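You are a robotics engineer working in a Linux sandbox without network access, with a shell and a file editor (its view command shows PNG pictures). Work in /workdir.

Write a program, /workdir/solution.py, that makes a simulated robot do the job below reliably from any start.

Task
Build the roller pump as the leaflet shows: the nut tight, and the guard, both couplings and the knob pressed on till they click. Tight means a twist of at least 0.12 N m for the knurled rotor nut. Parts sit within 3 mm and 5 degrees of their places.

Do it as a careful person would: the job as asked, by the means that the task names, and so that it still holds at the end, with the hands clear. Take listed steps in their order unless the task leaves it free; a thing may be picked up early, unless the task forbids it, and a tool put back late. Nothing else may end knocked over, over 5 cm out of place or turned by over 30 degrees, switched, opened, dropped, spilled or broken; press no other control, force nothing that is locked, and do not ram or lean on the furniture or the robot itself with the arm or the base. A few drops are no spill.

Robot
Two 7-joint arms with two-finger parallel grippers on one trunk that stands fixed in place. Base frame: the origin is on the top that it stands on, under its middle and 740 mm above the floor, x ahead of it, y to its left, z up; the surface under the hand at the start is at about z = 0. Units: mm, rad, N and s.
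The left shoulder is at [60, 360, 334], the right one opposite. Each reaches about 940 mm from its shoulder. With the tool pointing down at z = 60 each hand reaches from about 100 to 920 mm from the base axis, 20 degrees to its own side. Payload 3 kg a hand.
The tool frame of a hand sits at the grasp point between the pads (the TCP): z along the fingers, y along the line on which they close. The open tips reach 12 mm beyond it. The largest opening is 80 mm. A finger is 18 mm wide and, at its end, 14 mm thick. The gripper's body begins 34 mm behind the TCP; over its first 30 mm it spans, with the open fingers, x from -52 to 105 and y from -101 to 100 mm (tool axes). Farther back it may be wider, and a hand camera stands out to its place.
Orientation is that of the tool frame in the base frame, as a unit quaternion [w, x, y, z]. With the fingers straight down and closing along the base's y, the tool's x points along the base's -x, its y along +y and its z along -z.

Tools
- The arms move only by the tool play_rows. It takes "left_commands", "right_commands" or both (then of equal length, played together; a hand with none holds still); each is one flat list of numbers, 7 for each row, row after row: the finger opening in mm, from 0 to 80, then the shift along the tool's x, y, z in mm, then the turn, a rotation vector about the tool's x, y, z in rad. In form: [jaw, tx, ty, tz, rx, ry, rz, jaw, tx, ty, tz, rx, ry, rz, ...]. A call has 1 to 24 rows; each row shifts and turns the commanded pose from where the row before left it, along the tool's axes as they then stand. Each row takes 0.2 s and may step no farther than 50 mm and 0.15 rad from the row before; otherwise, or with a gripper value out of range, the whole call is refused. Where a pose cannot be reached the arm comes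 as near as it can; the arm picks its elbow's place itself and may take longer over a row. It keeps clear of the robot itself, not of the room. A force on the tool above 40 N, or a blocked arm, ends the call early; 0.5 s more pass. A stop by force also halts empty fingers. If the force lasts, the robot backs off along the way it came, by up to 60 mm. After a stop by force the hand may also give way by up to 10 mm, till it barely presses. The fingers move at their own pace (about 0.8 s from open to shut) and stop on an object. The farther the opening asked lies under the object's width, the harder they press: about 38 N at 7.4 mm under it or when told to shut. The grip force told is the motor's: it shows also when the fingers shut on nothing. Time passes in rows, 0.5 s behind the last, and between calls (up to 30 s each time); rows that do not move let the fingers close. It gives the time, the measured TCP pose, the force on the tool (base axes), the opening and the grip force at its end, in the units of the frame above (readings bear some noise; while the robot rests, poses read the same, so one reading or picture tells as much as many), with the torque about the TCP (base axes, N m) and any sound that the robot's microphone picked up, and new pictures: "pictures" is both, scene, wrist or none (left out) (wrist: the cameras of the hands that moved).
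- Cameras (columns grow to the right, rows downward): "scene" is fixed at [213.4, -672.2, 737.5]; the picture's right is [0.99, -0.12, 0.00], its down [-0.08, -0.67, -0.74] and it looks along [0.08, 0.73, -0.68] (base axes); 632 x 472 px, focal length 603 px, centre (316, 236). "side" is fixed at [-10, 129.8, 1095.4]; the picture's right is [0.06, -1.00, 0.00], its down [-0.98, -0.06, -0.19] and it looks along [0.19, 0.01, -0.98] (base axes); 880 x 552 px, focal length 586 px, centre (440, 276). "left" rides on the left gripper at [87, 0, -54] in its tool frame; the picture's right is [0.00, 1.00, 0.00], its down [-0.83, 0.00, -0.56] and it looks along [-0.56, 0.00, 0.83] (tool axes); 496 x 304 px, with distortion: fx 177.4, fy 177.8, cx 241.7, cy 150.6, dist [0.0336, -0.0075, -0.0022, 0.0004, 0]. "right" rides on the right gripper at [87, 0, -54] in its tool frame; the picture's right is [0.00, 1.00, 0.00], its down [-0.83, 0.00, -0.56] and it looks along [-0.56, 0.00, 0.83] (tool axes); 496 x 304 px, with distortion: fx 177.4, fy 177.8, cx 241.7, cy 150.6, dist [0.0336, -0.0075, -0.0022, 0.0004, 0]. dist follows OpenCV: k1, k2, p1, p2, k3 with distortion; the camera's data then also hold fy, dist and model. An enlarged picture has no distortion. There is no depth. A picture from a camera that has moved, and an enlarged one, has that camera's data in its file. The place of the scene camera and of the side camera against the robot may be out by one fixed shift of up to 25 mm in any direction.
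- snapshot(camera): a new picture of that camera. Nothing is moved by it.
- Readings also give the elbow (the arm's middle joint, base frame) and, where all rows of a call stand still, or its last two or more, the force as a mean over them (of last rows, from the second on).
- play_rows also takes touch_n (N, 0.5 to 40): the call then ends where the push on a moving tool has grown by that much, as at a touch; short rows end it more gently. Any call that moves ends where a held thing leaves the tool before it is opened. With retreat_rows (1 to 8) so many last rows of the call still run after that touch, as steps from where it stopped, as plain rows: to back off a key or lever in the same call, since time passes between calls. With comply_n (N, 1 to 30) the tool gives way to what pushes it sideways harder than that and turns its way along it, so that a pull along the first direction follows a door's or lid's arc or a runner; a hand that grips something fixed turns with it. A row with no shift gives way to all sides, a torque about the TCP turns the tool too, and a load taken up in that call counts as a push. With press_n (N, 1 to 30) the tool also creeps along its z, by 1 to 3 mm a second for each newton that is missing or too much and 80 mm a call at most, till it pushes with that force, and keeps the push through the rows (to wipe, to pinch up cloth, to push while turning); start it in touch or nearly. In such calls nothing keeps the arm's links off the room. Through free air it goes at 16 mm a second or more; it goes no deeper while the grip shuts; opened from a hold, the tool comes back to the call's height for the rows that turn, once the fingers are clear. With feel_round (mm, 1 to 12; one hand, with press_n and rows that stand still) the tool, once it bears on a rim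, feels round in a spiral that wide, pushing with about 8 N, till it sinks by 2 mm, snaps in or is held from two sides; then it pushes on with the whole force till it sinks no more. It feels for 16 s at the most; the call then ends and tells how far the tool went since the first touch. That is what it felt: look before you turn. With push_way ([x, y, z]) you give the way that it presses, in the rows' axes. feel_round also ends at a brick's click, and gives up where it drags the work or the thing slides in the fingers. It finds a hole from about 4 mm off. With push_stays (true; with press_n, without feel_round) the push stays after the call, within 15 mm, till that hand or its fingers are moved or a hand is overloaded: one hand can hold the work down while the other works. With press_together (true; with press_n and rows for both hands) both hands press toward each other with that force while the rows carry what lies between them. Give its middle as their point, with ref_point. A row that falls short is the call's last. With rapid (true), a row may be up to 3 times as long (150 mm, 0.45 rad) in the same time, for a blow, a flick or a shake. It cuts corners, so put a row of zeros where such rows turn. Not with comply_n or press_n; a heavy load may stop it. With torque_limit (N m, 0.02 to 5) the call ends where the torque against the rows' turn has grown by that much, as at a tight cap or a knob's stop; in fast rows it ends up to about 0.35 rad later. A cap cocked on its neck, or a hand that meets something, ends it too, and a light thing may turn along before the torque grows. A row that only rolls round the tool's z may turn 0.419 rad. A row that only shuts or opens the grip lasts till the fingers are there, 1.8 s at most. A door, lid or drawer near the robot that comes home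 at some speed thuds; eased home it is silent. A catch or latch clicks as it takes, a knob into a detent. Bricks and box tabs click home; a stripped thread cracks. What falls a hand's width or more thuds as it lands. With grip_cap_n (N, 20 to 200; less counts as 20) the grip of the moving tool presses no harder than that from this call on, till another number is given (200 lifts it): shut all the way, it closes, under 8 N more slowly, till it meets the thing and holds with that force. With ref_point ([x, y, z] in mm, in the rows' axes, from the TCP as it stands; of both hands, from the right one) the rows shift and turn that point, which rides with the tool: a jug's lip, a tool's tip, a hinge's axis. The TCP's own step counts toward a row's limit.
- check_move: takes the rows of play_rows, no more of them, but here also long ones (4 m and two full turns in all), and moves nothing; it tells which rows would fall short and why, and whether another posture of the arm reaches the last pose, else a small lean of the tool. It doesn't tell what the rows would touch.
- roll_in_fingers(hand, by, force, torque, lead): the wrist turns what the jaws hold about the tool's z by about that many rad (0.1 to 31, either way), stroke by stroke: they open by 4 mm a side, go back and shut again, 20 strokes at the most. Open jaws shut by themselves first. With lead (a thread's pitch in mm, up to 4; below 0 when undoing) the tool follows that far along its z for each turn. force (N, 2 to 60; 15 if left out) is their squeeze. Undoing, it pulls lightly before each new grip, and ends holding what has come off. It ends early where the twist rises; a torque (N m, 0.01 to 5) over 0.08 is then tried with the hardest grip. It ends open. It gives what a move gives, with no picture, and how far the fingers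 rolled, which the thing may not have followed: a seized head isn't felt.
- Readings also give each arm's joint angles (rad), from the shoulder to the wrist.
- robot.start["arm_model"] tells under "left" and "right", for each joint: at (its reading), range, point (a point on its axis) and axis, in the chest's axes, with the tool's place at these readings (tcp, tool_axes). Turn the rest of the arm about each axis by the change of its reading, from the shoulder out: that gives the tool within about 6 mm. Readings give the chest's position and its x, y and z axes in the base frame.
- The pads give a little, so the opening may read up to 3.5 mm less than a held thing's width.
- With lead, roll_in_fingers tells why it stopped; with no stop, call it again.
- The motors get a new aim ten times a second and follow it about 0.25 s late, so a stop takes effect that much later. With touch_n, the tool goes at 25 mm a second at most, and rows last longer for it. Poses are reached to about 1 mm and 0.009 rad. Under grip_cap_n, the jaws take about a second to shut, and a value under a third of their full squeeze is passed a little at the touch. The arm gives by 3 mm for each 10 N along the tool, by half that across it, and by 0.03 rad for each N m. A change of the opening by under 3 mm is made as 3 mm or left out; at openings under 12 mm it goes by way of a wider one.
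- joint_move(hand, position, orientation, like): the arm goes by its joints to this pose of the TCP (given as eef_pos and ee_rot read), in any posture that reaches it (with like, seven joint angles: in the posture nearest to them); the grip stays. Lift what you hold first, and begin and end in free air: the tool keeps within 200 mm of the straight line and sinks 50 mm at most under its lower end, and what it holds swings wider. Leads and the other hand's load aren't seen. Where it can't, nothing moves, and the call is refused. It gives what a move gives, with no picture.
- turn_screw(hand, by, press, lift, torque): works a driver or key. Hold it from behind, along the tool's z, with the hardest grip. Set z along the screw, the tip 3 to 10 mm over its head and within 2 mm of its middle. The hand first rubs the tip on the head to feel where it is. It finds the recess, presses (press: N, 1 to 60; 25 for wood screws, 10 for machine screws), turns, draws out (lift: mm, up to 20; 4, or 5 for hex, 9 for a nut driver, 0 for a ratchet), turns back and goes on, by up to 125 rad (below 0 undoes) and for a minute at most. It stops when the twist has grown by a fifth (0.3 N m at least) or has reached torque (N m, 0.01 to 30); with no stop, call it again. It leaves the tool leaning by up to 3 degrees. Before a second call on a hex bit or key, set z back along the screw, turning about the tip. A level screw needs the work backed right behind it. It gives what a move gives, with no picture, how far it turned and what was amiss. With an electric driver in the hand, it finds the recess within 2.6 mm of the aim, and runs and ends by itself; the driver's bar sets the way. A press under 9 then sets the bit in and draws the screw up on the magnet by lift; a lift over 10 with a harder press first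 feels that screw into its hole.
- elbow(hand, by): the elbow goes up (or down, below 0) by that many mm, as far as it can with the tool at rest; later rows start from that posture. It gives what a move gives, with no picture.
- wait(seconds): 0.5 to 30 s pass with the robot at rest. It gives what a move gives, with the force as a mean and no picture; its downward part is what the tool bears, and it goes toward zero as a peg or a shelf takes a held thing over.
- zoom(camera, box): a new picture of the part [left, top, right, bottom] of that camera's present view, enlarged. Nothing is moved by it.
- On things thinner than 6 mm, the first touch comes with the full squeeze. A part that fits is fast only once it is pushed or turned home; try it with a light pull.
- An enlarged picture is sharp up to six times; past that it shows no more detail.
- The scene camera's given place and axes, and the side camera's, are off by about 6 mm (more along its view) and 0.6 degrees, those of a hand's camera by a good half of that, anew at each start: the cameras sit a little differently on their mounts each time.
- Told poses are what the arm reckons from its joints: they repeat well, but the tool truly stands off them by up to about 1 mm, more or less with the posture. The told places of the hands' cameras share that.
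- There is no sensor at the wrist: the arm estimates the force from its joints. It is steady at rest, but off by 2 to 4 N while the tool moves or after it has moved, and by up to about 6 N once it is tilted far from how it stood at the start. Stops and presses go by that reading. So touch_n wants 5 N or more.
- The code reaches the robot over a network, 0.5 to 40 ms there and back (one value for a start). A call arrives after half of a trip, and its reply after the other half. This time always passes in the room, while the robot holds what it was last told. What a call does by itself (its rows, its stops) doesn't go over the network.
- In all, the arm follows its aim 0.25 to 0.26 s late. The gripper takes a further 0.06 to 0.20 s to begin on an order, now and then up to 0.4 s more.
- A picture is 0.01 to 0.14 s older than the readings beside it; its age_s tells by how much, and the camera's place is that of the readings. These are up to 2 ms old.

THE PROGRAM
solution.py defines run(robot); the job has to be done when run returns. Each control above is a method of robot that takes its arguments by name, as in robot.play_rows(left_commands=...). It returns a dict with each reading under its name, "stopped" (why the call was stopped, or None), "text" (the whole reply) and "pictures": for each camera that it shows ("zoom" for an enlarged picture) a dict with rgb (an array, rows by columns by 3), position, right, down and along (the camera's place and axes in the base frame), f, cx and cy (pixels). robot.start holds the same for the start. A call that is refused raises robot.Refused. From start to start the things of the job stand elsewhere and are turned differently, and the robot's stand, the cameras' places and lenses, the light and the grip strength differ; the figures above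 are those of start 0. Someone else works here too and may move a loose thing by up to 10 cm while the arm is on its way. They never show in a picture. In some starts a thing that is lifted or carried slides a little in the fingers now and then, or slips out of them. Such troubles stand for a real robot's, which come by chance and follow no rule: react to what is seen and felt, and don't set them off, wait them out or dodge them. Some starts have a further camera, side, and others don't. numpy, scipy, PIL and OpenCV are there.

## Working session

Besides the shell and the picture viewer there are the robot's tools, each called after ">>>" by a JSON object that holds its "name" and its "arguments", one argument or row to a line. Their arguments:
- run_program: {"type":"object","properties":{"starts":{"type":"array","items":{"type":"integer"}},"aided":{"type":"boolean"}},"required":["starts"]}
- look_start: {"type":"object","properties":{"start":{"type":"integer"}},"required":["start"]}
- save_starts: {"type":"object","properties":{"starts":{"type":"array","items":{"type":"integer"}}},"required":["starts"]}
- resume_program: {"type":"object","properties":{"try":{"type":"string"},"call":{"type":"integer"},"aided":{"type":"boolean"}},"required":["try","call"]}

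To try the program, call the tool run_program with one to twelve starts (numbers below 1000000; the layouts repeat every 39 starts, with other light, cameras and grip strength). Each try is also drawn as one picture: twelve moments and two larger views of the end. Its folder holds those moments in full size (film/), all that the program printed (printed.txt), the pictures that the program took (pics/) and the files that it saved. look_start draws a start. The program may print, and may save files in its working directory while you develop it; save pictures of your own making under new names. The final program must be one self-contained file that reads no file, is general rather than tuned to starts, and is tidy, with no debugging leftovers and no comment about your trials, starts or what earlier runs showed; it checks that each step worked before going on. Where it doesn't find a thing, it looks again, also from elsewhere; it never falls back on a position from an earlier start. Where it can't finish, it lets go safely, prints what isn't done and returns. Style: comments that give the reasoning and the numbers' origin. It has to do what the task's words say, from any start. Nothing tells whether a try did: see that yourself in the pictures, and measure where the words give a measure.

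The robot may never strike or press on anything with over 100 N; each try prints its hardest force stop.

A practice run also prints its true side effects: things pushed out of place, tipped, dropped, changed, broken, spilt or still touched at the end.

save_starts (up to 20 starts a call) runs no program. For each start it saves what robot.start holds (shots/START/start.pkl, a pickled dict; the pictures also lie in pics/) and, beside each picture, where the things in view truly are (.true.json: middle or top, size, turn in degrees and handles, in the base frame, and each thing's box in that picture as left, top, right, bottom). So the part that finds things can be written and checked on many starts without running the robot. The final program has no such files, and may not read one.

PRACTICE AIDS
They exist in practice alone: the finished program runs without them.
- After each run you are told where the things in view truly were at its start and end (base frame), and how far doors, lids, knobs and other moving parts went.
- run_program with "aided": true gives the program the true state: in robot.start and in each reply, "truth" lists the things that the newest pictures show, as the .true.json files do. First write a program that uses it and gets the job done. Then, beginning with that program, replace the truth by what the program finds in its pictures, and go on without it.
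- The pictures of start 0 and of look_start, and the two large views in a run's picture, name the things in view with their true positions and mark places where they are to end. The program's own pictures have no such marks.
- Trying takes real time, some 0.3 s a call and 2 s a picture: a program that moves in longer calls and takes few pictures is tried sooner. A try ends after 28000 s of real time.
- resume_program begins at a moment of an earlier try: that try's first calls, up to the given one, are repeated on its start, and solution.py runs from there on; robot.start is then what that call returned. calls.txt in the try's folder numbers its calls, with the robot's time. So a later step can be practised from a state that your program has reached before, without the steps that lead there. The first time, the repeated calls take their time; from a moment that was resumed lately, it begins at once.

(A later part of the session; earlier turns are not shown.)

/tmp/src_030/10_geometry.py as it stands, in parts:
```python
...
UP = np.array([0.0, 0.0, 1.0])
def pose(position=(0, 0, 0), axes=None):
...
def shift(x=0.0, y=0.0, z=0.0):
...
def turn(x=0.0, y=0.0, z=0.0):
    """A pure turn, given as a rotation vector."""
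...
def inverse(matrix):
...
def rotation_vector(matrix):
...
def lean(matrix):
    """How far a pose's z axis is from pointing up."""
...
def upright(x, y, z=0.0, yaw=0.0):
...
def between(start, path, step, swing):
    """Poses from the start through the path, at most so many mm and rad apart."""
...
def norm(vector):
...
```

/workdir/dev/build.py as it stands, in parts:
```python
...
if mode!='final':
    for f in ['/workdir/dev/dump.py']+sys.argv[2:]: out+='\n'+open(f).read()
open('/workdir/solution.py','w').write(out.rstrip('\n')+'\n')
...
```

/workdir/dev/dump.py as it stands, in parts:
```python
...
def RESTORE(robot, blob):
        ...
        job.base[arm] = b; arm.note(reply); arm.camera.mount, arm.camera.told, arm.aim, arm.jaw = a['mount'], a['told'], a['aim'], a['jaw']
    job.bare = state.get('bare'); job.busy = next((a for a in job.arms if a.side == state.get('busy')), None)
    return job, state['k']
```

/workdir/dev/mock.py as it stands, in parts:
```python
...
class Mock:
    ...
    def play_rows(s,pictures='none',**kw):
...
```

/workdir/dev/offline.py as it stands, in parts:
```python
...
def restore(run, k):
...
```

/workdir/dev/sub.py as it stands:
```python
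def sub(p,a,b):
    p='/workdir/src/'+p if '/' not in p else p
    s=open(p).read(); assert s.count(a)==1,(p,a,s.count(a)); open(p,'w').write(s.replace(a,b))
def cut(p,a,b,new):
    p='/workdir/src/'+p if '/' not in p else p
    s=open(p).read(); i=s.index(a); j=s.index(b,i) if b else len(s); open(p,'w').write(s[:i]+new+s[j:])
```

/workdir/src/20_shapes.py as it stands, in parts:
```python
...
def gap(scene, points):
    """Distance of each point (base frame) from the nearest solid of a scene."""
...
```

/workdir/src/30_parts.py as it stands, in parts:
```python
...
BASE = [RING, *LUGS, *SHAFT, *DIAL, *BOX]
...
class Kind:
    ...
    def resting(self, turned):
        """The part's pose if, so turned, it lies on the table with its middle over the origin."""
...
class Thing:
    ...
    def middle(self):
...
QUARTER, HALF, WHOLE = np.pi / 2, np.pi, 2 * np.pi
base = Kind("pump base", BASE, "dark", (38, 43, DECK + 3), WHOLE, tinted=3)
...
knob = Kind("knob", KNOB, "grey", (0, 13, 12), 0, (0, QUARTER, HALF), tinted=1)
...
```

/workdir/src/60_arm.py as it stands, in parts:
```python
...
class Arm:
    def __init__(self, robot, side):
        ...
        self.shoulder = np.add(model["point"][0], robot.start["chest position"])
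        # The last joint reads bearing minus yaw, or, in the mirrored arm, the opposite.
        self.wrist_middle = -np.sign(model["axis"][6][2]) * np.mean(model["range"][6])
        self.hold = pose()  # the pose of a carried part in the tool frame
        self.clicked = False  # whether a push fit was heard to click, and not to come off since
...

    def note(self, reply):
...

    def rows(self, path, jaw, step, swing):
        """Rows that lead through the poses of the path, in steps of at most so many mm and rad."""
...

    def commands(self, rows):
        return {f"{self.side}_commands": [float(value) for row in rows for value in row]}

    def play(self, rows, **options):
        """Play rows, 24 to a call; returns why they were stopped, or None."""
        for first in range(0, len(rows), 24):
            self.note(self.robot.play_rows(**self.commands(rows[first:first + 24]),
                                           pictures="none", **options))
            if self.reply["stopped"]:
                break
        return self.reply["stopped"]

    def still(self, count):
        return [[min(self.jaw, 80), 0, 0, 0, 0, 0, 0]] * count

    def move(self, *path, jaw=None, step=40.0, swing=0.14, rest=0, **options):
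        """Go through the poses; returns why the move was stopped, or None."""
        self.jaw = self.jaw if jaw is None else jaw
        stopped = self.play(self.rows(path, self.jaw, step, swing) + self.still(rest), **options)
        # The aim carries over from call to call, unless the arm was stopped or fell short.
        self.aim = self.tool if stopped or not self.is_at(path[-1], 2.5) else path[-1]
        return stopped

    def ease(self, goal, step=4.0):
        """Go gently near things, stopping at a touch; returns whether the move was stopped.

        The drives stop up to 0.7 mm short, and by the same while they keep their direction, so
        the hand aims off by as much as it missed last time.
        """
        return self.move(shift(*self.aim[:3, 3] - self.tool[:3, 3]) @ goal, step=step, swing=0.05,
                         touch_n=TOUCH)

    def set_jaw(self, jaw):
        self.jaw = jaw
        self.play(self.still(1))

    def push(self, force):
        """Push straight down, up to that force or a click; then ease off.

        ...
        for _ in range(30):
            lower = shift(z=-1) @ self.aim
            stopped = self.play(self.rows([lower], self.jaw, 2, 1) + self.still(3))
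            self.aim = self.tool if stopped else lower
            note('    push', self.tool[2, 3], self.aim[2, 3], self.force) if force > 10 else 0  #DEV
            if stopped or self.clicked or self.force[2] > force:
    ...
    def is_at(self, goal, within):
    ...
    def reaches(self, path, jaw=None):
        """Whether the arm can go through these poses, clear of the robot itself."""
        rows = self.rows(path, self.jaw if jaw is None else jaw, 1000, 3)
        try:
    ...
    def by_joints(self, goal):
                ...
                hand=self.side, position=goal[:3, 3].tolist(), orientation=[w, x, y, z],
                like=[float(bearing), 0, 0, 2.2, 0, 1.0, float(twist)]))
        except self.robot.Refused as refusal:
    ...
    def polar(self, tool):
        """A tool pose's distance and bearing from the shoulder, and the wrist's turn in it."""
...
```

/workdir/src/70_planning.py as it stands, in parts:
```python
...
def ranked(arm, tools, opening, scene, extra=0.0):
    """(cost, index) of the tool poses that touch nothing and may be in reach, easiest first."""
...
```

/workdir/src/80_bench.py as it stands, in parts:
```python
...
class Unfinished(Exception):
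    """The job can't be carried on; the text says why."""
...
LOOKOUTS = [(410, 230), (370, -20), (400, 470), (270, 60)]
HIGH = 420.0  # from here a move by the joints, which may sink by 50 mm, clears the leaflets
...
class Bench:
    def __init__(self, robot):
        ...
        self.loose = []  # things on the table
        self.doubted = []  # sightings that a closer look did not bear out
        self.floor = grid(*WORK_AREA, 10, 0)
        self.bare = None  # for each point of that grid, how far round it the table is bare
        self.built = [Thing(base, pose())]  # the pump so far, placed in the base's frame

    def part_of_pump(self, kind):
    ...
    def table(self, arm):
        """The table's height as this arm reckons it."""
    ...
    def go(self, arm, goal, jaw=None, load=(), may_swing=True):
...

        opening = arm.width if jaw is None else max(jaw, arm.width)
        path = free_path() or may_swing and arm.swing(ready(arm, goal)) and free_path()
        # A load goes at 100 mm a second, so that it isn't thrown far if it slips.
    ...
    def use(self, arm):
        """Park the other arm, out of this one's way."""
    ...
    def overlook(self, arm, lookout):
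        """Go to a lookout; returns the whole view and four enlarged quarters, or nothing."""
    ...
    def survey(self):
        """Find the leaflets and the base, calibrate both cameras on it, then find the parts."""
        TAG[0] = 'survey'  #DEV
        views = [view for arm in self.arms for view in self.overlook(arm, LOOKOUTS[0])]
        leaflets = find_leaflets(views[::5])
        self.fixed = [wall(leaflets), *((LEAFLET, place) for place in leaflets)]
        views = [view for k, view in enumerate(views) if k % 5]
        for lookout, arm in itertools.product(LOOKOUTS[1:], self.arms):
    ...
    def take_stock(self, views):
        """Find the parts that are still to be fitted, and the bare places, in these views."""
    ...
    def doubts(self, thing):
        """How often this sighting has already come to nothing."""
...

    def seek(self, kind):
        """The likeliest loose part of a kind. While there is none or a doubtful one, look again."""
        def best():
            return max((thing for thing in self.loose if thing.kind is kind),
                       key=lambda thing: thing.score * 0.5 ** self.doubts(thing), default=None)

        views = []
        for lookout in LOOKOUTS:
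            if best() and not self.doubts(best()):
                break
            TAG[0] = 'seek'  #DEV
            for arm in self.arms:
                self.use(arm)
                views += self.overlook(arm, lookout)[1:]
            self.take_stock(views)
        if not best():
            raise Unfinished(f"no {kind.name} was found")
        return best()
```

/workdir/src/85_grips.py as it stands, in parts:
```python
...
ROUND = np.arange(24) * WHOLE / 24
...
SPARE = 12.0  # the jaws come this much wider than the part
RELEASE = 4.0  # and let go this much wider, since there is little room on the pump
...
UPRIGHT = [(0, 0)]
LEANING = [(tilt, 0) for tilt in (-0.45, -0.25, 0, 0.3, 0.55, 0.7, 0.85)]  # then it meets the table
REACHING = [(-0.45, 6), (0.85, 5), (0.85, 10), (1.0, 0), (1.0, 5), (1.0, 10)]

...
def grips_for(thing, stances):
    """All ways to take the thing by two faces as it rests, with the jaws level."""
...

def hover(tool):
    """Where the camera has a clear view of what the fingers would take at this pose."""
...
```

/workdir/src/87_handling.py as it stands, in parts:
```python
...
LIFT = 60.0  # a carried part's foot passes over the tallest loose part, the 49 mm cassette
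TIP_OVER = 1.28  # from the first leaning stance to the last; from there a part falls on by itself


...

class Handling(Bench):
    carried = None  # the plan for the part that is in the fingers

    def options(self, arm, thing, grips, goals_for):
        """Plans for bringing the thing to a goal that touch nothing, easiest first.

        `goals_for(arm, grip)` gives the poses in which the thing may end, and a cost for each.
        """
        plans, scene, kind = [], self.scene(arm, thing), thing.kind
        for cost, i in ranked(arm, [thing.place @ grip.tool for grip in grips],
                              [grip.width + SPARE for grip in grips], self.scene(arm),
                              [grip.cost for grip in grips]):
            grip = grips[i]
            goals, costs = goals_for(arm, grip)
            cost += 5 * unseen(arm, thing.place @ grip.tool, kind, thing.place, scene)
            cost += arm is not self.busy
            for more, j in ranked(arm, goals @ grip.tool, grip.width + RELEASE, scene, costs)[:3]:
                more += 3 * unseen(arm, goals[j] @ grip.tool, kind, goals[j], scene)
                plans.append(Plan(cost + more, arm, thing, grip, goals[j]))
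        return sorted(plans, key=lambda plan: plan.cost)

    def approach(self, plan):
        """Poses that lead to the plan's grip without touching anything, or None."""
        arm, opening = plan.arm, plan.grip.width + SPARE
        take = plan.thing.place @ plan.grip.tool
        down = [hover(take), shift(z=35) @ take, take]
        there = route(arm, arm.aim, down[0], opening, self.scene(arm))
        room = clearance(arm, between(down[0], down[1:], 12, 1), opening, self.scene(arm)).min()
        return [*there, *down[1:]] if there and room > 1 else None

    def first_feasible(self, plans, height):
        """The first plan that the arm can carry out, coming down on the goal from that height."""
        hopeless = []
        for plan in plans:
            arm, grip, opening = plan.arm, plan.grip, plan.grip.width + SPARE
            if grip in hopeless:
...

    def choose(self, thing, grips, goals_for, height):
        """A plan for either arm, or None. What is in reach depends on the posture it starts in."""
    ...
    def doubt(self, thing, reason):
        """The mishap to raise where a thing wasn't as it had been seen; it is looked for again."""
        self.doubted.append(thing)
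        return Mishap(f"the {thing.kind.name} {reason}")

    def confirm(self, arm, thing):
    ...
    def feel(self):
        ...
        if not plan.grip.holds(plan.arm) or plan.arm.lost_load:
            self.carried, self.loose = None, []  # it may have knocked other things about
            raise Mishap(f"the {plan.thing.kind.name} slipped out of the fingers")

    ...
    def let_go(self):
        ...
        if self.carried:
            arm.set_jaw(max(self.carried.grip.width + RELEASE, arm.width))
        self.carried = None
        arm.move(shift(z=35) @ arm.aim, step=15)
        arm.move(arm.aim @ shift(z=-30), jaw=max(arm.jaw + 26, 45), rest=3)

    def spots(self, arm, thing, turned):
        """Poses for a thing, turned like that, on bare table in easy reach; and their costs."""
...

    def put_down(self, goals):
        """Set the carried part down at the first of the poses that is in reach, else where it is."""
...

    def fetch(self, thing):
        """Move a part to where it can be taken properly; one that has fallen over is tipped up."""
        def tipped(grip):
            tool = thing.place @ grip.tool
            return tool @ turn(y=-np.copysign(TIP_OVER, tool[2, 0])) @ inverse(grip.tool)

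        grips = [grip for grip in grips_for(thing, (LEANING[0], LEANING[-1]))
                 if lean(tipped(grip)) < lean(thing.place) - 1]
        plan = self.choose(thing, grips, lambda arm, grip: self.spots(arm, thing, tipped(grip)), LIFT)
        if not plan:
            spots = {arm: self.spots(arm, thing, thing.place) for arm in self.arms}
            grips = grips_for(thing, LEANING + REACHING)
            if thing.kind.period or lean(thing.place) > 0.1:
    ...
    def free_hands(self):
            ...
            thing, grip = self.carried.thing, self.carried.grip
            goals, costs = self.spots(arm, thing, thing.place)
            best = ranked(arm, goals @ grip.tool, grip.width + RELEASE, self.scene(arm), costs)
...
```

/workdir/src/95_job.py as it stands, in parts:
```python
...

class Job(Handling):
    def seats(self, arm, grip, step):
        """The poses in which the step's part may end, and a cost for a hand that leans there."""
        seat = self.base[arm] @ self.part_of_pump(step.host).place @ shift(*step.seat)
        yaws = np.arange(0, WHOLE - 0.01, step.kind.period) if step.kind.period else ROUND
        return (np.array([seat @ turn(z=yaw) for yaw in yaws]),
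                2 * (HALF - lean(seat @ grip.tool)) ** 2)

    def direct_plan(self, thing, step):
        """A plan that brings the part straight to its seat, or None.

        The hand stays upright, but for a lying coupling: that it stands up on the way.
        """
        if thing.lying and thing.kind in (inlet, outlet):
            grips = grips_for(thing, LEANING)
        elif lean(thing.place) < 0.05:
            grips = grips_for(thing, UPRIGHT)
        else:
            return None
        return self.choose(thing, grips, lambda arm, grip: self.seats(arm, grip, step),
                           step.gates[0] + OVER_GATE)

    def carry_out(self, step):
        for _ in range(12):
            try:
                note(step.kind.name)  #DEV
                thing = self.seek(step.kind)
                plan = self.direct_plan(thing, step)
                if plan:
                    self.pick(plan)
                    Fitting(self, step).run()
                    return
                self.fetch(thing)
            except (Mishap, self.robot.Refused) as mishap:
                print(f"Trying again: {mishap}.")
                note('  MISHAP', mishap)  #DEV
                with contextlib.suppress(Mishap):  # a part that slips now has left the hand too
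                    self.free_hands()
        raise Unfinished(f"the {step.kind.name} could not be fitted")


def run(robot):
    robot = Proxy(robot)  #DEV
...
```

```bash
cd /workdir && grep "other arm" runs/03[4-9]*/log.txt | cut -c1-190 | head -12; grep -B3 -A6 "roll_in_fingers.*passed its limit" runs/03[4-9]*/log.txt | cut -c1-250
```

```text
runs/034_start37/log.txt:[1035s v92]     #493 play_rows [78.8, -150.0, 321.0] left hand out of reach, approached as far as the arm can: row 7 (row 7: the arm would meet the other arm; short 
runs/035_start15/log.txt:[603s v61]     #279 play_rows [85.8, 136.3, 227.5] right hand out of reach, approached as far as the arm can: row 5 (row 5: the arm would meet the other arm; short b
runs/035_start15/log.txt:[1320s v115]     #593 play_rows [245.8, -108.2, 366.0] left hand out of reach, approached as far as the arm can: row 7 (row 7: the arm would meet the other arm; shor
runs/035_start15/log.txt:[1361s v117]     #613 play_rows [20.0, -150.5, 336.4] left hand out of reach, approached as far as the arm can: row 7 (row 7: the arm would meet the other arm; short
runs/035_start15/log.txt:[1542s v144]     #741 play_rows [179.6, -108.4, 366.9] left hand out of reach, approached as far as the arm can: row 6 (row 6: the arm would meet the other arm; shor
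runs/035_start19/log.txt:[1260s v141]     #544 play_rows [56.9, 185.9, 267.1] right hand out of reach, approached as far as the arm can: row 3 (row 3: the arm would meet the other arm; short
runs/035_start20/log.txt:[14s v5]     #8 play_rows [455.0, 34.0, 420.0] stop 10 (left hand): the force on the tool passed its limit at 51 N (the readings are from after the stop) (hand on th
runs/035_start20/log.txt:[475s v45]     #240 play_rows [86.8, 131.7, 234.7] right hand out of reach, approached as far as the arm can: row 5 (row 5: the arm would meet the other arm; short b
runs/035_start20/log.txt:[1426s v109]     #641 play_rows [79.2, 170.9, 247.6] right hand out of reach, approached as far as the arm can: row 5 (row 5: the arm would meet the other arm; short
runs/035_start50/log.txt:[1201s v85]     #470 play_rows [230.0, -106.4, 268.9] left hand out of reach, approached as far as the arm can: row 4 (row 4: the arm would meet the other arm; short
runs/035_start50/log.txt:[1204s v85]     #473 play_rows [230.2, -106.4, 269.1] left hand out of reach, approached as far as the arm can: row 1 (row 1: the arm would meet the other arm; short
runs/035_start50/log.txt:[1205s v85]     #475 play_rows [230.2, -106.4, 269.0] left hand out of reach, approached as far as the arm can: row 1 (row 1: the arm would meet the other arm; short
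runs/035_start20/log.txt-[981s v82]   rolled [ 0.69 -1.99  1.48] 36.30 [-0.07, 0.26, 0.02]
runs/035_start20/log.txt-[1002s v82]     #454 roll_in_fingers [278.1, 173.2, 99.6] stopped: the arm was blocked (arm near the robot's body) | fingers rolled: 3.316 | strokes: 2
runs/035_start20/log.txt-[1002s v82]   rolled [ 0.26 -0.23  1.76] 35.90 [0.07, 0.4, -0.01]
runs/035_start20/log.txt:[1065s v82]     #455 roll_in_fingers [276.3, 172.3, 97.9] stopped: the force on the tool passed its limit at 42 N (the readings are from after the stop) | fingers rolled: 10.472 | strokes: 5
runs/035_start20/log.txt-[1065s v82]   rolled [ 0.46 -1.57 -0.01] 23.30 [-0.01, 0.08, 0.06]
runs/035_start20/log.txt-[1090s v82]     #456 roll_in_fingers [276.9, 172.5, 98.6] fingers rolled: 0.559 | strokes: 2 | stopped: the twist at the wrist rose to the torque asked for
runs/035_start20/log.txt-[1090s v82]   rolled [ 0.54 -1.31  0.73] 37.00 [-0.04, 0.29, 0.06]
runs/035_start20/log.txt-[1094s v83]   check [ 0.24 -0.1   1.03] 0.67 True
runs/035_start20/log.txt-[1094s v83] cassette
runs/035_start20/log.txt-[1106s v83]   plan right 0 6 8.19 [303.73 370.39  24.4 ] [274.41 172.24  46.62] 6 3.00 0.00
```

```bash
cd /workdir && python3 - <<'E'
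exec(open('dev/sub.py').read())
# --- arm
sub('60_arm.py','''        # The last joint reads bearing minus yaw, or, in the mirrored arm, the opposite.
        self.wrist_middle = -np.sign(model["axis"][6][2]) * np.mean(model["range"][6])
''','''        # The first joint reads the hand's bearing and the last one bearing minus yaw; in the
        # mirrored arm they read the opposite.
        self.sense = np.sign(model["axis"][0][2])
        self.wrist_middle = self.sense * np.mean(model["range"][6])
''')
cut('60_arm.py','    def play(self','    def still(self','''    def play(self, rows, **options):
        """Play rows, 24 to a call; returns why they were stopped, or None."""
        for first in range(0, len(rows), 24):
            self.note(self.robot.play_rows(**self.commands(rows[first:first + 24]),
                                           pictures="none", **options))
            if self.reply["stopped"]:
                self.aim = self.tool  # after a stop, the next rows start from where the tool is
                break
        return self.reply["stopped"]

''')
cut('60_arm.py','    def move(self','    def ease(self','''    def move(self, *path, jaw=None, step=40.0, swing=0.14, rest=0, **options):
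        """Go through the poses; returns why the move was stopped, or None."""
        self.jaw = self.jaw if jaw is None else jaw
        for _ in range(5):
            poses = between(self.aim, path, step, swing)
            stopped = self.play(self.rows(poses, self.jaw) + self.still(rest), **options)
            if "near the robot's body" not in (stopped or ""):
                break
            # The arm keeps farther from the mast than check_move reckons with. A lower elbow
            # takes it away from there, and the rest of the path can be played.
            self.note(self.robot.elbow(hand=self.side, by=-40))
            self.aim = self.tool
            reached = np.abs((poses - self.tool) * [100, 100, 100, 1]).sum((1, 2)).argmin()
            path = poses[min(reached + 1, len(poses) - 1):]
        # The aim carries over from call to call, unless the arm was stopped or fell short.
        self.aim = self.tool if stopped or not self.is_at(path[-1], 2.5) else path[-1]
        return stopped

''')
cut('60_arm.py','    def rows(self','    def commands(self','''    @staticmethod
    def rows(poses, jaw):
        """The rows that lead from each of the poses to the next."""
        steps = [inverse(a) @ b for a, b in itertools.pairwise(poses)]
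        return [[min(jaw, 80), *step[:3, 3], *rotation_vector(step)] for step in steps]

''')
sub('60_arm.py','''        self.jaw = jaw
        self.play(self.still(1))
''','''        self.jaw = jaw
        if self.play(self.still(1)):  # a stop halts the fingers too
            self.play(self.still(1))
''')
sub('60_arm.py','''            lower = shift(z=-1) @ self.aim
            stopped = self.play(self.rows([lower], self.jaw, 2, 1) + self.still(3))
            self.aim = self.tool if stopped else lower
''','''            poses = self.aim, shift(z=-1) @ self.aim
            self.aim = poses[1]
            stopped = self.play(self.rows(poses, self.jaw) + self.still(3))
''')
sub('60_arm.py','rows = self.rows(path, self.jaw if jaw is None else jaw, 1000, 3)','rows = self.rows(between(self.aim, path, 1000, 3), self.jaw if jaw is None else jaw)')
sub('60_arm.py','like=[float(bearing), 0, 0, 2.2, 0, 1.0, float(twist)]))','like=[float(self.sense * bearing), 0, 0, 2.2, 0, 1.0, float(self.sense * twist)]))')
# --- bench
sub('80_bench.py','''        TAG[0] = 'survey'  #DEV
''','''        TAG[0] = 'survey'  #DEV
        for arm in self.arms:  # the hands may start close together, so each goes to its own side
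            risen = shift(z=HIGH - arm.aim[2, 3]) @ arm.aim
            arm.move(risen, shift(y=arm.shoulder[1] - risen[1, 3]) @ risen)
''')
sub('80_bench.py','''        self.doubted = []  # sightings that a closer look did not bear out
''','''        self.doubted = []  # sightings that a closer look did not bear out
        self.parted = None  # where the part that is being fitted last left the fingers
        self.errand = None  # the arm that was last sent somewhere, and the pose it was sent to
''')
sub('80_bench.py','''        opening = arm.width if jaw is None else max(jaw, arm.width)
''','''        self.errand = arm, goal
        opening = arm.width if jaw is None else max(jaw, arm.width)
''')
cut('80_bench.py','    def seek(self',None,'''    def seek(self, kind):
        """The likeliest loose part of a kind. While there is none or a doubtful one, look again."""
        def belief(thing):
            near = self.parted is not None and norm(thing.middle[:2] - self.parted[:2]) < 150
            return thing.score * (1.5 if near else 1) * 0.5 ** self.doubts(thing)

        def best():
            return max((thing for thing in self.loose if thing.kind is kind), key=belief,
                       default=None)

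        views = []
        for lookout in LOOKOUTS:
            if best() and not self.doubts(best()):
                break
            TAG[0] = 'seek'  #DEV
            for arm in self.arms:
                self.use(arm)
                views += self.overlook(arm, lookout)[1:]
            self.take_stock(views)
        if not best():
            raise Unfinished(f"no {kind.name} was found")
        return best()
''')
# --- grips
sub('85_grips.py','REACHING = [(-0.45, 6), (0.85, 5), (0.85, 10), (1.0, 0), (1.0, 5), (1.0, 10)]','REACHING = [(-0.45, 6), (0.85, 5), (1.0, 0), (1.0, 5)]\nTIP_OVER = 1.28  # from the first leaning stance to the last; from there a part falls on by itself')
sub('85_grips.py','''def hover(tool):''','''def tipped(thing, grip):
    """The thing's pose once the hand has leaned over from this grip to the other side."""
    tool = thing.place @ grip.tool
    return tool @ turn(y=-np.copysign(TIP_OVER, tool[2, 0])) @ inverse(grip.tool)


def tipping_grips(thing):
    """The grips with which a part that has fallen over can be tipped back by one face."""
    return [grip for grip in grips_for(thing, (LEANING[0], LEANING[-1]))
            if lean(tipped(thing, grip)) < lean(thing.place) - 1]


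def hover(tool):''')
# --- handling
sub('87_handling.py','TIP_OVER = 1.28  # from the first leaning stance to the last; from there a part falls on by itself\n','')
cut('87_handling.py','class Handling(Bench):','    def approach(self','''class Handling(Bench):
    def __init__(self, robot):
        super().__init__(robot)
        self.carried = None  # the plan for the part that is in the fingers
        self.takers = self.arms  # the arms that have the part's seat in easy reach
        self.failed = []  # errands that went wrong with this part

    def dislike(self, arm, tools):
        """A cost for each tool pose that is like one where this arm has already failed."""
        costs = np.zeros(len(tools))
        for change in (tools - tool for other, tool in self.failed if other is arm):
            alike = norm(change[:, :3, :3].reshape(-1, 9)) < 0.6  # turned by less than 25 degrees
            costs += (norm(change[:, :3, 3]) < 100) * (1 + 3 * alike)
        return costs

    def options(self, arm, thing, grips, goals_for):
        """Plans for bringing the thing to a goal that touch nothing, easiest first.

        `goals_for(arm, grip)` gives the poses in which the thing may end, and a cost for each.
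        """
        plans, scene, kind = [], self.scene(arm, thing), thing.kind
        takes = np.array([thing.place @ grip.tool for grip in grips])
        for cost, i in ranked(arm, takes, [grip.width + SPARE for grip in grips], self.scene(arm),
                              [grip.cost for grip in grips] + self.dislike(arm, takes)):
            grip = grips[i]
            goals, costs = goals_for(arm, grip)
            puts = goals @ grip.tool
            cost += 5 * unseen(arm, takes[i], kind, thing.place, scene) + (arm is not self.busy)
            for more, j in ranked(arm, puts, grip.width + RELEASE, scene,
                                  costs + self.dislike(arm, puts))[:3]:
                more += 3 * unseen(arm, puts[j], kind, goals[j], scene)
                plans.append(Plan(cost + more, arm, thing, grip, goals[j]))
        return sorted(plans, key=lambda plan: plan.cost)

''')
sub('87_handling.py','''        self.doubted.append(thing)
''','''        self.doubted.append(thing)
        self.loose = []
''')
sub('87_handling.py','''            self.carried, self.loose = None, []  # it may have knocked other things about
''','''            self.carried, self.parted = None, plan.arm.tool[:3, 3]
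            self.loose = []  # it may have knocked other things about
''')
sub('87_handling.py','''            arm.set_jaw(max(self.carried.grip.width + RELEASE, arm.width))
        self.carried = None
''','''            arm.set_jaw(max(self.carried.grip.width + RELEASE, arm.width))
        self.carried, self.parted = None, arm.tool[:3, 3]
''')
cut('87_handling.py','    def spots(self','    def put_down(self','''    def spots(self, arm, thing):
        """A few points of bare table for a thing, in easy reach for what follows; and their costs."""
        def strain(arm):
            return np.maximum(np.abs(norm(points[:, :2] - arm.shoulder[:2]) - 470) - 110, 0) / 30

        points = self.floor.reshape(-1, 3)
        room = np.minimum(self.bare.ravel(), gap(self.scene(arm, thing), points + 4 * UP))
        room -= thing.kind.radius
        # The hand is 200 mm wide and, at a low grip, lower than the pump.
        from_pump = gap([(BASE, self.base[arm])], points + 4 * UP)
        way = norm(points - thing.middle)
        costs = (np.maximum(60 - room, 0) / 10 + np.maximum(130 - from_pump, 0) / 20 + way / 300
                 + strain(arm) + np.min([strain(taker) for taker in self.takers], 0))
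        costs[(room < 15) | (way < 40)] = 1000
        best = []
        for _ in range(5):
            best.append((points[costs.argmin()] + self.table(arm) * UP, costs.min()))
            costs[norm(points - best[-1][0]) < 50] += 1000
        return best

    def staging(self, arm, thing):
        """Poses for a thing that is set down as it rests now, and what each costs then and next."""
        goals, costs = resting_at(self.spots(arm, thing), thing.kind, thing.place)
        grips = tipping_grips(thing) or grips_for(thing, UPRIGHT)
        takes = np.array([goal @ grip.tool for goal in goals for grip in grips])
        onward = np.full(len(goals), 12.0)
        for taker in self.takers if grips else ():
            for cost, i in ranked(taker, takes, max(grip.width for grip in grips) + SPARE,
                                  self.scene(taker, thing)):
                onward[i // len(grips)] = min(onward[i // len(grips)], cost)
        return goals, costs + onward

''')
sub('87_handling.py','''class Handling(Bench):''','''def resting_at(spots, kind, turned):
    """Poses of a part that is turned like that, but faces any way, at the spots; and their costs."""
    rest = kind.resting(pose(axes=turned[:3, :3]))
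    return (np.array([upright(*point, yaw) @ rest for point, _ in spots for yaw in ROUND[::2]]),
            np.repeat([cost for _, cost in spots], 12))


class Handling(Bench):''')
cut('87_handling.py','    def fetch(self','        if not plan:\n            raise self.doubt','''    def fetch(self, thing):
        """Move a part to where it can be taken properly; one that has fallen over is tipped up."""
        spots = {arm: self.spots(arm, thing) for arm in self.arms}
        plan = self.choose(thing, tipping_grips(thing), LIFT,
                           lambda arm, grip: resting_at(spots[arm], thing.kind, tipped(thing, grip)))
        if not plan:
            goals = {arm: self.staging(arm, thing) for arm in self.arms}
            grips = grips_for(thing, LEANING + REACHING)
            if thing.kind.period or lean(thing.place) > 0.1:
                grips += rough_grips(thing, LEANING + REACHING)
            plan = self.choose(thing, grips, LIFT, lambda arm, _: goals[arm])
''')
sub('87_handling.py','goals, costs = self.spots(arm, thing, thing.place)','goals, costs = self.staging(arm, thing)')
sub('87_handling.py','def choose(self, thing, grips, goals_for, height):','def choose(self, thing, grips, height, goals_for):')
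# --- job
cut('95_job.py','class Job(Handling):','def run(robot)','''class Job(Handling):
    def seat(self, arm, step):
        return self.base[arm] @ self.part_of_pump(step.host).place @ shift(*step.seat)

    def seats(self, arm, grip, step):
        """The poses in which the step's part may end, and a cost for a hand that leans there."""
        seat = self.seat(arm, step)
        yaws = np.arange(0, WHOLE - 0.01, step.kind.period) if step.kind.period else ROUND
        cost = 2 * (HALF - lean(seat @ grip.tool)) ** 2
        if step.kind is nut and arm not in self.takers:  # screwing needs room to roll the hand
            cost = np.inf
        return np.array([seat @ turn(z=yaw) for yaw in yaws]), cost

    def direct_plan(self, thing, step):
        """A plan that brings the part straight to its seat, or None.

        The hand stays upright, but for a lying coupling: that it stands up on the way.
        """
        if thing.lying and thing.kind in (inlet, outlet):
            grips = grips_for(thing, LEANING)
        elif lean(thing.place) < 0.05:
            grips = grips_for(thing, UPRIGHT)
        else:
            return None
        return self.choose(thing, grips, step.gates[0] + OVER_GATE,
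                           lambda arm, grip: self.seats(arm, grip, step))

    def carry_out(self, step):
        # Nearer than 330 mm to its own shoulder, a hand that points down can't turn all round.
        self.takers = [arm for arm in self.arms if arm.polar(self.seat(arm, step))[0] > 330]
        self.failed, self.parted = [], None
        for _ in range(25):
            try:
                note(step.kind.name)  #DEV
                thing = self.seek(step.kind)
                plan = self.direct_plan(thing, step)
                if plan:
                    self.pick(plan)
                    Fitting(self, step).run()
                    return
                self.fetch(thing)
            except (Mishap, self.robot.Refused) as mishap:
                print(f"Trying again: {mishap}.")
                note('  MISHAP', mishap)  #DEV
                self.failed.append(self.errand)
                with contextlib.suppress(Mishap):  # a part that slips now has left the hand too
                    self.free_hands()
        raise Unfinished(f"the {step.kind.name} could not be fitted")


''')
E
grep -n "\.rows(" src/*.py; python3 dev/build.py dev; cat dev/lib.py | head -30
```

```text
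src/60_arm.py:95:            stopped = self.play(self.rows(poses, self.jaw) + self.still(rest), **options)
src/60_arm.py:131:            stopped = self.play(self.rows(poses, self.jaw) + self.still(3))
src/60_arm.py:162:        rows = self.rows(between(self.aim, path, 1000, 3), self.jaw if jaw is None else jaw)
"""Loads the program's own code for offline use, plus helpers."""
import sys, glob, pickle, json, os, time, subprocess
import numpy as np, cv2
np.set_printoptions(precision=2, suppress=True, linewidth=200)
sys.path.insert(0, '/workdir/dev')
from mont import mont
_src = ''
import re
for _f in sorted(glob.glob('/workdir/src/*.py')):
    _t = ''
    for _l in open(_f):
        if '#DEV' in _l:
            _c, _r = _l.split('#DEV', 1)
            _l = re.match(r' *', _c).group() + (_r.strip() or 'pass') + '\n'
        _t += _l
    exec(compile(_t, _f, 'exec'))
class Cam: pass
def load(path, camera=None):
    d = pickle.load(open(path, 'rb'))
    if camera is None:
        camera = Cam(); camera.mount = d['mount'].copy(); camera.told = d['told']
    v = View(d['picture'], d['tool'], camera, [(fingers(d['width']), d['tool'])]); v.d = d; v.path = path
    return v
def loadrun(run, tag=None, side=None):
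    out = []
    for p in sorted(glob.glob(f'/workdir/runs/{run}/v*.pkl')):
        v = load(p)
        if (tag is None or tag in v.d['tag']) and side in (None, v.d['side']): out.append(v)
    return out
def truth(start):
```

```bash
cd /workdir && python3 - <<'E'
exec(open('dev/sub.py').read())
sub('dev/dump.py',"    job.bare = state.get('bare');","    job.errand = job.arms[0], job.arms[0].aim; job.bare = state.get('bare');")
E
cat > /tmp/t1.py <<'E'
exec(open('/workdir/dev/offline.py').read())
for run in ('035_start5','035_start2'):
    job = restore(run, 9); step = STEPS[9]
    job.takers = [a for a in job.arms if a.polar(job.seat(a, step))[0] > 330]
    thing = max((t for t in job.loose if t.kind is knob), key=lambda t:t.score)
    for lying in (0,1):
        if lying: thing.place = upright(*thing.middle[:2], 0, 1) @ knob.rests[1]
        for arm in job.arms:
            t0=time.time(); goals, costs = job.staging(arm, thing)
            k = np.argsort(costs)
            print(run, [a.side for a in job.takers], thing.middle, arm.side, [(p[:2], round(c,1)) for p,c in job.spots(arm, thing)], costs[k][[0,5,10,20,40]], goals[k[0]][:3,3], round(time.time()-t0,1))
E
python3 /tmp/t1.py; ls runs/035_start4/state* runs/035_start19/state*; python3 dev/build.py dev; timeout 500 python3 dev/mock.py 2>&1 | tail -3
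```

```text
035_start5 ['left'] [ 464.83 -370.93    8.75] left [(array([410.,  50.]), np.float64(1.4)), (array([370.,  80.]), np.float64(1.5)), (array([440.,  90.]), np.float64(1.5)), (array([320.,  90.]), np.float64(1.6)), (array([400., 120.]), np.float64(1.7))] [1.57 1.57 1.57 1.66 1.73] [410.    50.     0.11] 0.3
035_start5 ['left'] [ 464.83 -370.93    8.75] right [(array([410.,  50.]), np.float64(1.4)), (array([370.,  80.]), np.float64(1.5)), (array([320.,  90.]), np.float64(1.6)), (array([370., 130.]), np.float64(1.7)), (array([420., 100.]), np.float64(1.7))] [1.57 1.57 1.57 1.66 1.82] [410.    50.     0.41] 0.3
035_start5 ['left'] [ 464.85 -370.88   12.99] left [(array([410.,  50.]), np.float64(1.4)), (array([370.,  80.]), np.float64(1.5)), (array([440.,  90.]), np.float64(1.5)), (array([320.,  90.]), np.float64(1.6)), (array([400., 120.]), np.float64(1.7))] [1.78 1.91 1.96 2.02 2.14] [410.41  58.69  13.1 ] 0.1
035_start5 ['left'] [ 464.85 -370.88   12.99] right [(array([410.,  50.]), np.float64(1.4)), (array([370.,  80.]), np.float64(1.5)), (array([320.,  90.]), np.float64(1.6)), (array([370., 130.]), np.float64(1.7)), (array([420., 100.]), np.float64(1.7))] [1.78 1.9  1.98 2.04 2.19] [410.41  58.69  13.41] 0.1
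035_start2 ['left'] [ 327.66 -468.94    8.75] left [(array([  80., -190.]), np.float64(1.2)), (array([  30., -190.]), np.float64(1.4)), (array([  80., -140.]), np.float64(1.4)), (array([  30., -140.]), np.float64(1.5)), (array([420.,  40.]), np.float64(1.7))] [1.58 1.58 1.58 1.88 5.18] [  80.   -140.      0.01] 0.3
035_start2 ['left'] [ 327.66 -468.94    8.75] right [(array([420.,  40.]), np.float64(1.7)), (array([370.,  70.]), np.float64(1.8)), (array([320.,  90.]), np.float64(1.9)), (array([420.,  90.]), np.float64(1.9)), (array([360., 120.]), np.float64(2.0))] [1.88 1.88 1.88 1.92 2.01] [420.    40.     0.66] 0.3
035_start2 ['left'] [ 327.69 -468.9    12.99] left [(array([  80., -190.]), np.float64(1.2)), (array([  30., -190.]), np.float64(1.4)), (array([  80., -140.]), np.float64(1.4)), (array([  30., -140.]), np.float64(1.5)), (array([420.,  40.]), np.float64(1.7))] [2.15 2.29 2.63 4.27 7.2 ] [427.73  43.99  13.  ] 0.1
035_start2 ['left'] [ 327.69 -468.9    12.99] right [(array([420.,  40.]), np.float64(1.7)), (array([370.,  70.]), np.float64(1.8)), (array([320.,  90.]), np.float64(1.9)), (array([420.,  90.]), np.float64(1.9)), (array([360., 120.]), np.float64(2.0))] [2.13 2.23 2.26 2.31 2.41] [427.73  43.99  13.65] 0.1
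runs/035_start19/state00.pkl
runs/035_start19/state01.pkl
runs/035_start19/state02.pkl
runs/035_start19/state03.pkl
runs/035_start19/state04.pkl
runs/035_start4/state00.pkl
runs/035_start4/state01.pkl
runs/035_start4/state02.pkl
runs/035_start4/state03.pkl
runs/035_start4/state04.pkl
Stopped, since the pump's base was not found. Not fitted: rotor, roller, roller, roller, roller, plate, nut, cassette, guard, knob, outlet coupling, inlet coupling.
mock ok 37
```

```bash
cd /workdir && python3 - <<'E'
exec(open('dev/sub.py').read())
sub('87_handling.py','''        def strain(arm):
            return np.maximum(np.abs(norm(points[:, :2] - arm.shoulder[:2]) - 470) - 110, 0) / 30
''','''        def strain(arm):
            """Easy reach is 360 to 580 mm from the shoulder, and well in front of the mast."""
            beyond = np.abs(norm(points[:, :2] - arm.shoulder[:2]) - 470) - 110
            return np.maximum(beyond, 0) / 30 + np.maximum(220 - points[:, 0], 0) / 120
''')
E
python3 dev/build.py dev
```

```text
(no output)
```

>>> {"name": "run_program", "arguments": {
  "starts": [2,19,4]
}}

```text
start 2: the program ran to its end; ended at 3796 s after 4765 calls; force stops 0; side effects: none; picture: runs/040_start2/film.png
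truly, at the start (base frame, mm): pump rotor middle [492.0, 146.0, 16.0], turned 94.0 degrees; nylon roller middle [446.0, 66.0, 9.0], turned 122.0 degrees; nylon roller middle [354.0, 48.0, 9.0], turned -59.0 degrees; nylon roller middle [242.0, 61.0, 9.0], turned 34.0 degrees; nylon roller middle [398.0, 265.0, 9.0], turned -4.0 degrees; rotor plate middle [180.0, -54.0, 4.0], turned -65.0 degrees; hose cassette middle [392.0, -76.0, 25.0], turned 46.0 degrees; knurled rotor nut middle [54.0, -105.0, 7.0], turned -86.0 degrees; rotor guard middle [359.0, -339.0, 12.0], turned 1.0 degrees; inlet coupling middle [202.0, -272.0, 9.0], turned 154.0 degrees; outlet coupling middle [503.0, -507.0, 9.0], turned 100.0 degrees; speed knob middle [327.0, -468.0, 9.0], turned 173.0 degrees; pump leaflet middle [617.0, -179.0, 133.0], turned -88.0 degrees
truly, at the end (base frame, mm): pump rotor middle [275.0, -128.0, 64.0], turned 91.0 degrees; nylon roller middle [257.0, -112.0, 65.0], turned 107.0 degrees; nylon roller middle [258.0, -145.0, 65.0], turned -89.0 degrees; nylon roller middle [292.0, -144.0, 65.0], turned -50.0 degrees; nylon roller middle [291.0, -111.0, 65.0], turned -103.0 degrees; rotor plate middle [275.0, -129.0, 78.0], turned -90.0 degrees; hose cassette middle [275.0, -142.0, 71.0], turned -90.0 degrees; knurled rotor nut middle [275.0, -128.0, 90.0], turned 19.0 degrees; rotor guard middle [275.0, -129.0, 93.0], turned 21.0 degrees; inlet coupling middle [202.0, -272.0, 9.0], turned 154.0 degrees; outlet coupling middle [291.0, -190.0, 102.0], turned -44.0 degrees; speed knob middle [239.0, -222.0, 57.0], turned -65.0 degrees; pump leaflet middle [617.0, -179.0, 133.0], turned -88.0 degrees; thumb nut middle [360.0, 355.0, 9.0], turned 90.0 degrees
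Trying again: the inlet coupling is where no hand can get at it.
Trying again: the inlet coupling is where no hand can get at it.
Trying again: the inlet coupling is where no hand can get at it.
Trying again: the inlet coupling is not where it was seen.
Trying again: the inlet coupling is where no hand can get at it.
Trying again: the inlet coupling is where no hand can get at it.
Trying again: the inlet coupling is where no hand can get at it.
Trying again: the inlet coupling is not where it was seen.
Trying again: the inlet coupling is where no hand can get at it.
Trying again: the inlet coupling is where no hand can get at it.
Trying again: the inlet coupling is where no hand can get at it.
Trying again: the inlet coupling is where no hand can get at it.
Trying again: the inlet coupling is where no hand can get at it.
Trying again: the inlet coupling is not where it was seen.
Trying again: the inlet coupling is where no hand can get at it.
Trying again: the inlet coupling is not where it was seen.
Trying again: the inlet coupling is where no hand can get at it.
Trying again: the inlet coupling is where no hand can get at it.
Trying again: the inlet coupling is where no hand can get at it.
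Trying again: the inlet coupling is where no hand can get at it.
Trying again: the inlet coupling is not where it was seen.
Trying again: the inlet coupling is where no hand can get at it.
Trying again: the inlet coupling is where no hand can get at it.
Trying again: the inlet coupling is where no hand can get at it.
Trying again: the inlet coupling is not where it was seen.
Stopped, since the inlet coupling could not be fitted. Not fitted: inlet coupling.

start 19: the program ran to its end; ended at 452 s after 267 calls; force stops 0; side effects: none; picture: runs/040_start19/film.png
truly, at the start (base frame, mm): pump rotor middle [128.0, -143.0, 16.0], turned -116.0 degrees; nylon roller middle [26.0, 207.0, 9.0], turned -101.0 degrees; nylon roller middle [338.0, 68.0, 9.0], turned -117.0 degrees; nylon roller middle [336.0, 159.0, 9.0], turned 50.0 degrees; nylon roller middle [245.0, 158.0, 9.0], turned 35.0 degrees; rotor plate middle [192.0, 282.0, 4.0], turned 8.0 degrees; hose cassette middle [362.0, -36.0, 25.0], turned 147.0 degrees; knurled rotor nut middle [314.0, 270.0, 7.0], turned -4.0 degrees; rotor guard middle [481.0, -221.0, 12.0], turned -64.0 degrees; inlet coupling middle [406.0, 91.0, 9.0], turned 75.0 degrees; outlet coupling middle [321.0, -166.0, 9.0], turned -118.0 degrees; speed knob middle [243.0, -257.0, 9.0], turned 133.0 degrees; pump leaflet middle [557.0, 131.0, 133.0], turned -92.0 degrees; thumb nut middle [310.0, 505.0, 9.0], turned 90.0 degrees
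truly, at the end (base frame, mm): pump rotor middle [398.0, 458.0, 22.0], turned 97.0 degrees; nylon roller middle [26.0, 207.0, 9.0], turned -101.0 degrees; nylon roller middle [338.0, 68.0, 9.0], turned -117.0 degrees; nylon roller middle [336.0, 159.0, 9.0], turned 50.0 degrees; nylon roller middle [245.0, 158.0, 9.0], turned 35.0 degrees; rotor plate middle [192.0, 282.0, 4.0], turned 8.0 degrees; hose cassette middle [362.0, -36.0, 25.0], turned 147.0 degrees; knurled rotor nut middle [314.0, 270.0, 7.0], turned -4.0 degrees; rotor guard middle [481.0, -221.0, 12.0], turned -64.0 degrees; inlet coupling middle [406.0, 91.0, 9.0], turned 75.0 degrees; outlet coupling middle [321.0, -166.0, 9.0], turned -118.0 degrees; speed knob middle [243.0, -257.0, 9.0], turned 133.0 degrees; pump leaflet middle [557.0, 131.0, 133.0], turned -92.0 degrees
Trying again: the rotor slipped out of the fingers.
Trying again: the rotor slipped out of the fingers.
Stopped, since no rotor was found. Not fitted: rotor, roller, roller, roller, roller, plate, nut, cassette, guard, knob, outlet coupling, inlet coupling.

start 4: the program ran to its end; ended at 964 s after 822 calls; force stops 0; side effects: none; picture: runs/040_start4/film.png
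truly, at the start (base frame, mm): pump rotor middle [328.0, 338.0, 16.0], turned -13.0 degrees; nylon roller middle [262.0, -116.0, 9.0], turned 23.0 degrees; nylon roller middle [146.0, 272.0, 9.0], turned 43.0 degrees; nylon roller middle [348.0, -176.0, 9.0], turned 28.0 degrees; nylon roller middle [498.0, 296.0, 9.0], turned 157.0 degrees; rotor plate middle [341.0, 223.0, 4.0], turned 97.0 degrees; hose cassette middle [71.0, 144.0, 25.0], turned -49.0 degrees; knurled rotor nut middle [423.0, 135.0, 7.0], turned 169.0 degrees; rotor guard middle [123.0, -170.0, 12.0], turned 85.0 degrees; inlet coupling middle [455.0, -26.0, 9.0], turned -112.0 degrees; outlet coupling middle [123.0, -18.0, 9.0], turned 59.0 degrees; speed knob middle [310.0, -130.0, 9.0], turned -2.0 degrees; pump leaflet middle [598.0, -74.0, 133.0], turned -92.0 degrees; thumb nut middle [360.0, 555.0, 9.0], turned 90.0 degrees; reading knob middle [435.0, 640.0, 9.0], turned 90.0 degrees; thumb nut middle [360.0, 620.0, 9.0], turned 90.0 degrees
truly, at the end (base frame, mm): pump rotor middle [275.0, 72.0, 64.0], turned 89.0 degrees; nylon roller middle [293.0, 89.0, 65.0], turned 22.0 degrees; nylon roller middle [259.0, 89.0, 65.0], turned -91.0 degrees; nylon roller middle [258.0, 55.0, 65.0], turned -1.0 degrees; nylon roller middle [292.0, 55.0, 65.0], turned -24.0 degrees; rotor plate middle [275.0, 72.0, 78.0], turned 0.0 degrees; hose cassette middle [275.0, 59.0, 71.0], turned -90.0 degrees; knurled rotor nut middle [275.0, 72.0, 90.0], turned -156.0 degrees; rotor guard middle [275.0, 72.0, 93.0], turned 159.0 degrees; inlet coupling middle [258.0, 11.0, 102.0], turned -162.0 degrees; outlet coupling middle [290.0, 12.0, 102.0], turned -59.0 degrees; speed knob middle [239.0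, -22.0, 57.0], turned 13.0 degrees; pump leaflet middle [598.0, -74.0, 133.0], turned -92.0 degrees
Trying again: the inlet coupling could not be reached.
```

```bash
cd /workdir; grep -v "push" runs/040_start19/log.txt | cut -c1-210 | tail -32; echo; grep -n "inlet" runs/040_start2/log.txt | head -2;  sed -n '/\] inlet coupling/,$p' runs/040_start2/log.txt | head -14 | cut -c1-220; echo; grep -B6 -A6 "could not be reached" runs/040_start4/log.txt | cut -c1-220
```

```text
[327s v68] loose kno242,-257:1.00 nut314,270:1.00 pla192,282:0.99 cas372,-43:0.92 rol338,68:0.92 rol244,158:0.91 rol25,206:0.85 gua480,-220:0.84 rol335,158:0.84 inl404,92L:0.67 out321,-166L:0.66 nut387,592U:0.5
[338s v68]     #219 play_rows [369.8, 19.8, 420.1] hardest press of base, trunk or arm so far: 53 N
[341s v68]     #220 joint_move [419.8, -360.8, 419.7] hardest press of base, trunk or arm so far: 53 N
[343s v68]     #221 joint_move [210.4, -759.2, 419.9] hardest press of base, trunk or arm so far: 53 N
[345s v68]     #222 play_rows [210.3, 760.3, 420.2] hardest press of base, trunk or arm so far: 53 N
[346s v68]     #223 joint_move [400.4, 469.5, 419.5] hardest press of base, trunk or arm so far: 53 N
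[349s v73]     #229 play_rows [400.2, 469.9, 419.6] hardest press of base, trunk or arm so far: 53 N
[351s v73]     #230 joint_move [209.4, 760.1, 419.9] hardest press of base, trunk or arm so far: 53 N
[351s v73]     #231 play_rows [210.0, -759.3, 419.9] hardest press of base, trunk or arm so far: 53 N
[353s v73]     #232 joint_move [399.8, -470.1, 419.7] hardest press of base, trunk or arm so far: 53 N
[386s v78] loose kno242,-257:1.00 nut314,270:1.00 pla192,282:0.99 cas372,-43:0.92 rol338,68:0.92 rol244,158:0.91 rol25,206:0.89 gua480,-220:0.84 rol335,158:0.84 out396,454L:0.71 inl404,92L:0.67 out321,-166L:0.6
[402s v78]     #238 play_rows [399.8, -470.1, 419.8] hardest press of base, trunk or arm so far: 53 N
[404s v78]     #239 joint_move [211.1, -759.1, 419.7] hardest press of base, trunk or arm so far: 53 N
[405s v78]     #240 play_rows [210.1, 760.3, 420.0] hardest press of base, trunk or arm so far: 53 N
[406s v78]     #241 joint_move [419.8, 359.7, 420.2] hardest press of base, trunk or arm so far: 53 N
[408s v78]     #242 joint_move [270.1, 59.9, 419.7] hardest press of base, trunk or arm so far: 53 N
[411s v83]     #248 play_rows [270.2, 60.0, 419.6] hardest press of base, trunk or arm so far: 53 N
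[413s v83]     #249 joint_move [419.5, 360.1, 420.6] hardest press of base, trunk or arm so far: 53 N
[415s v83]     #250 joint_move [209.4, 760.8, 420.1] hardest press of base, trunk or arm so far: 53 N
[416s v83]     #251 play_rows [209.9, -759.8, 419.8] hardest press of base, trunk or arm so far: 53 N
[417s v83]     #252 joint_move [419.2, -359.6, 420.2] hardest press of base, trunk or arm so far: 53 N
[420s v83]     #253 joint_move [269.8, -59.9, 419.8] hardest press of base, trunk or arm so far: 53 N
[463s v88] loose kno242,-257:1.00 nut314,270:1.00 pla192,282:0.99 gua480,-220:0.98 cas372,-43:0.92 rol338,68:0.92 rol244,158:0.91 rol25,206:0.89 rol335,159:0.86 out396,454L:0.71 inl404,92L:0.67 out321,-166L:0.6
[478s v88]     #259 play_rows [270.0, -60.1, 419.8] hardest press of base, trunk or arm so far: 53 N
[481s v88]     #260 joint_move [420.0, -359.8, 419.5] hardest press of base, trunk or arm so far: 53 N
[483s v88]     #261 joint_move [209.4, -760.1, 419.7] hardest press of base, trunk or arm so far: 53 N
[484s v88]     #262 play_rows [209.9, 760.2, 419.9] hardest press of base, trunk or arm so far: 53 N
[486s v88]     #263 joint_move [419.8, 359.8, 420.0] hardest press of base, trunk or arm so far: 53 N
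[488s v88]     #264 joint_move [410.0, 230.1, 419.8] hardest press of base, trunk or arm so far: 53 N
[489s v88]     #265 play_rows [209.7, -759.9, 419.8] hardest press of base, trunk or arm so far: 53 N
[491s v88]     #266 joint_move [419.8, -360.2, 419.7] hardest press of base, trunk or arm so far: 53 N
[492s v88]     #267 joint_move [410.0, -229.6, 420.2] hardest press of base, trunk or arm so far: 53 N

181:[966s v122] inlet coupling
185:[1045s v122]   MISHAP the inlet coupling is where no hand can get at it
[966s v122] inlet coupling
[966s v122]   no plan [[], []]
[966s v122]   no plan [[], []]
[1045s v122]   no plan [[11.0, 11.1, 11.1], [13.8, 13.8, 13.8]]
[1045s v122]   MISHAP the inlet coupling is where no hand can get at it
[1046s v122] inlet coupling
[1069s v132] loose inl202,-272L:0.53
[1095s v142] loose inl202,-272L:0.53
[1111s v152] loose inl202,-272L:0.53
[1143s v162] loose inl202,-272L:0.53
[1143s v162]   no plan [[], []]
[1143s v162]   no plan [[], []]
[1247s v162]   no plan [[11.1, 11.1, 11.1], [13.8, 13.8, 13.8]]
[1247s v162]   MISHAP the inlet coupling is where no hand can get at it

[1004s v94]   down [-0.2   0.01  0.32] [0.78, 0.71] [-0.56 -0.02 -0.7 ]
[1005s v94]   gripped 29.00 [0.742, 0.599, 0.028, 2.168, -0.04, 0.377, 0.295]
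[1018s v94] inlet coupling
[1032s v104] loose inl470,198L:0.64 inl276,577L:0.43
[1036s v104]   plan right 0 15 5.24 [469.57 197.72   8.3 ] [259.79  11.05  86.42] 17 0.85 0.72
[1038s v104]     #693 play_rows [445.0, 177.7, 86.7] the right forearm leant on something, up to 46 N | hardest press of base, trunk or arm so far: 45 N | stop 10 (right hand): the arm was blocked (forearm on something o
[1038s v104]   MISHAP the inlet coupling could not be reached
[1039s v104]     #694 play_rows [444.6, 177.7, 146.4] the right forearm leant on something, up to 5 N | hardest press of base, trunk or arm so far: 45 N
[1039s v104] inlet coupling
[1041s v104]     #695 play_rows [420.4, 176.5, 420.4] hardest press of base, trunk or arm so far: 45 N
[1043s v104]     #696 joint_move [419.8, -359.7, 419.6] hardest press of base, trunk or arm so far: 45 N
[1044s v104]     #697 joint_move [209.4, -759.8, 419.9] hardest press of base, trunk or arm so far: 45 N
[1044s v104]     #698 play_rows [209.8, 760.0, 420.1] hardest press of base, trunk or arm so far: 45 N
```

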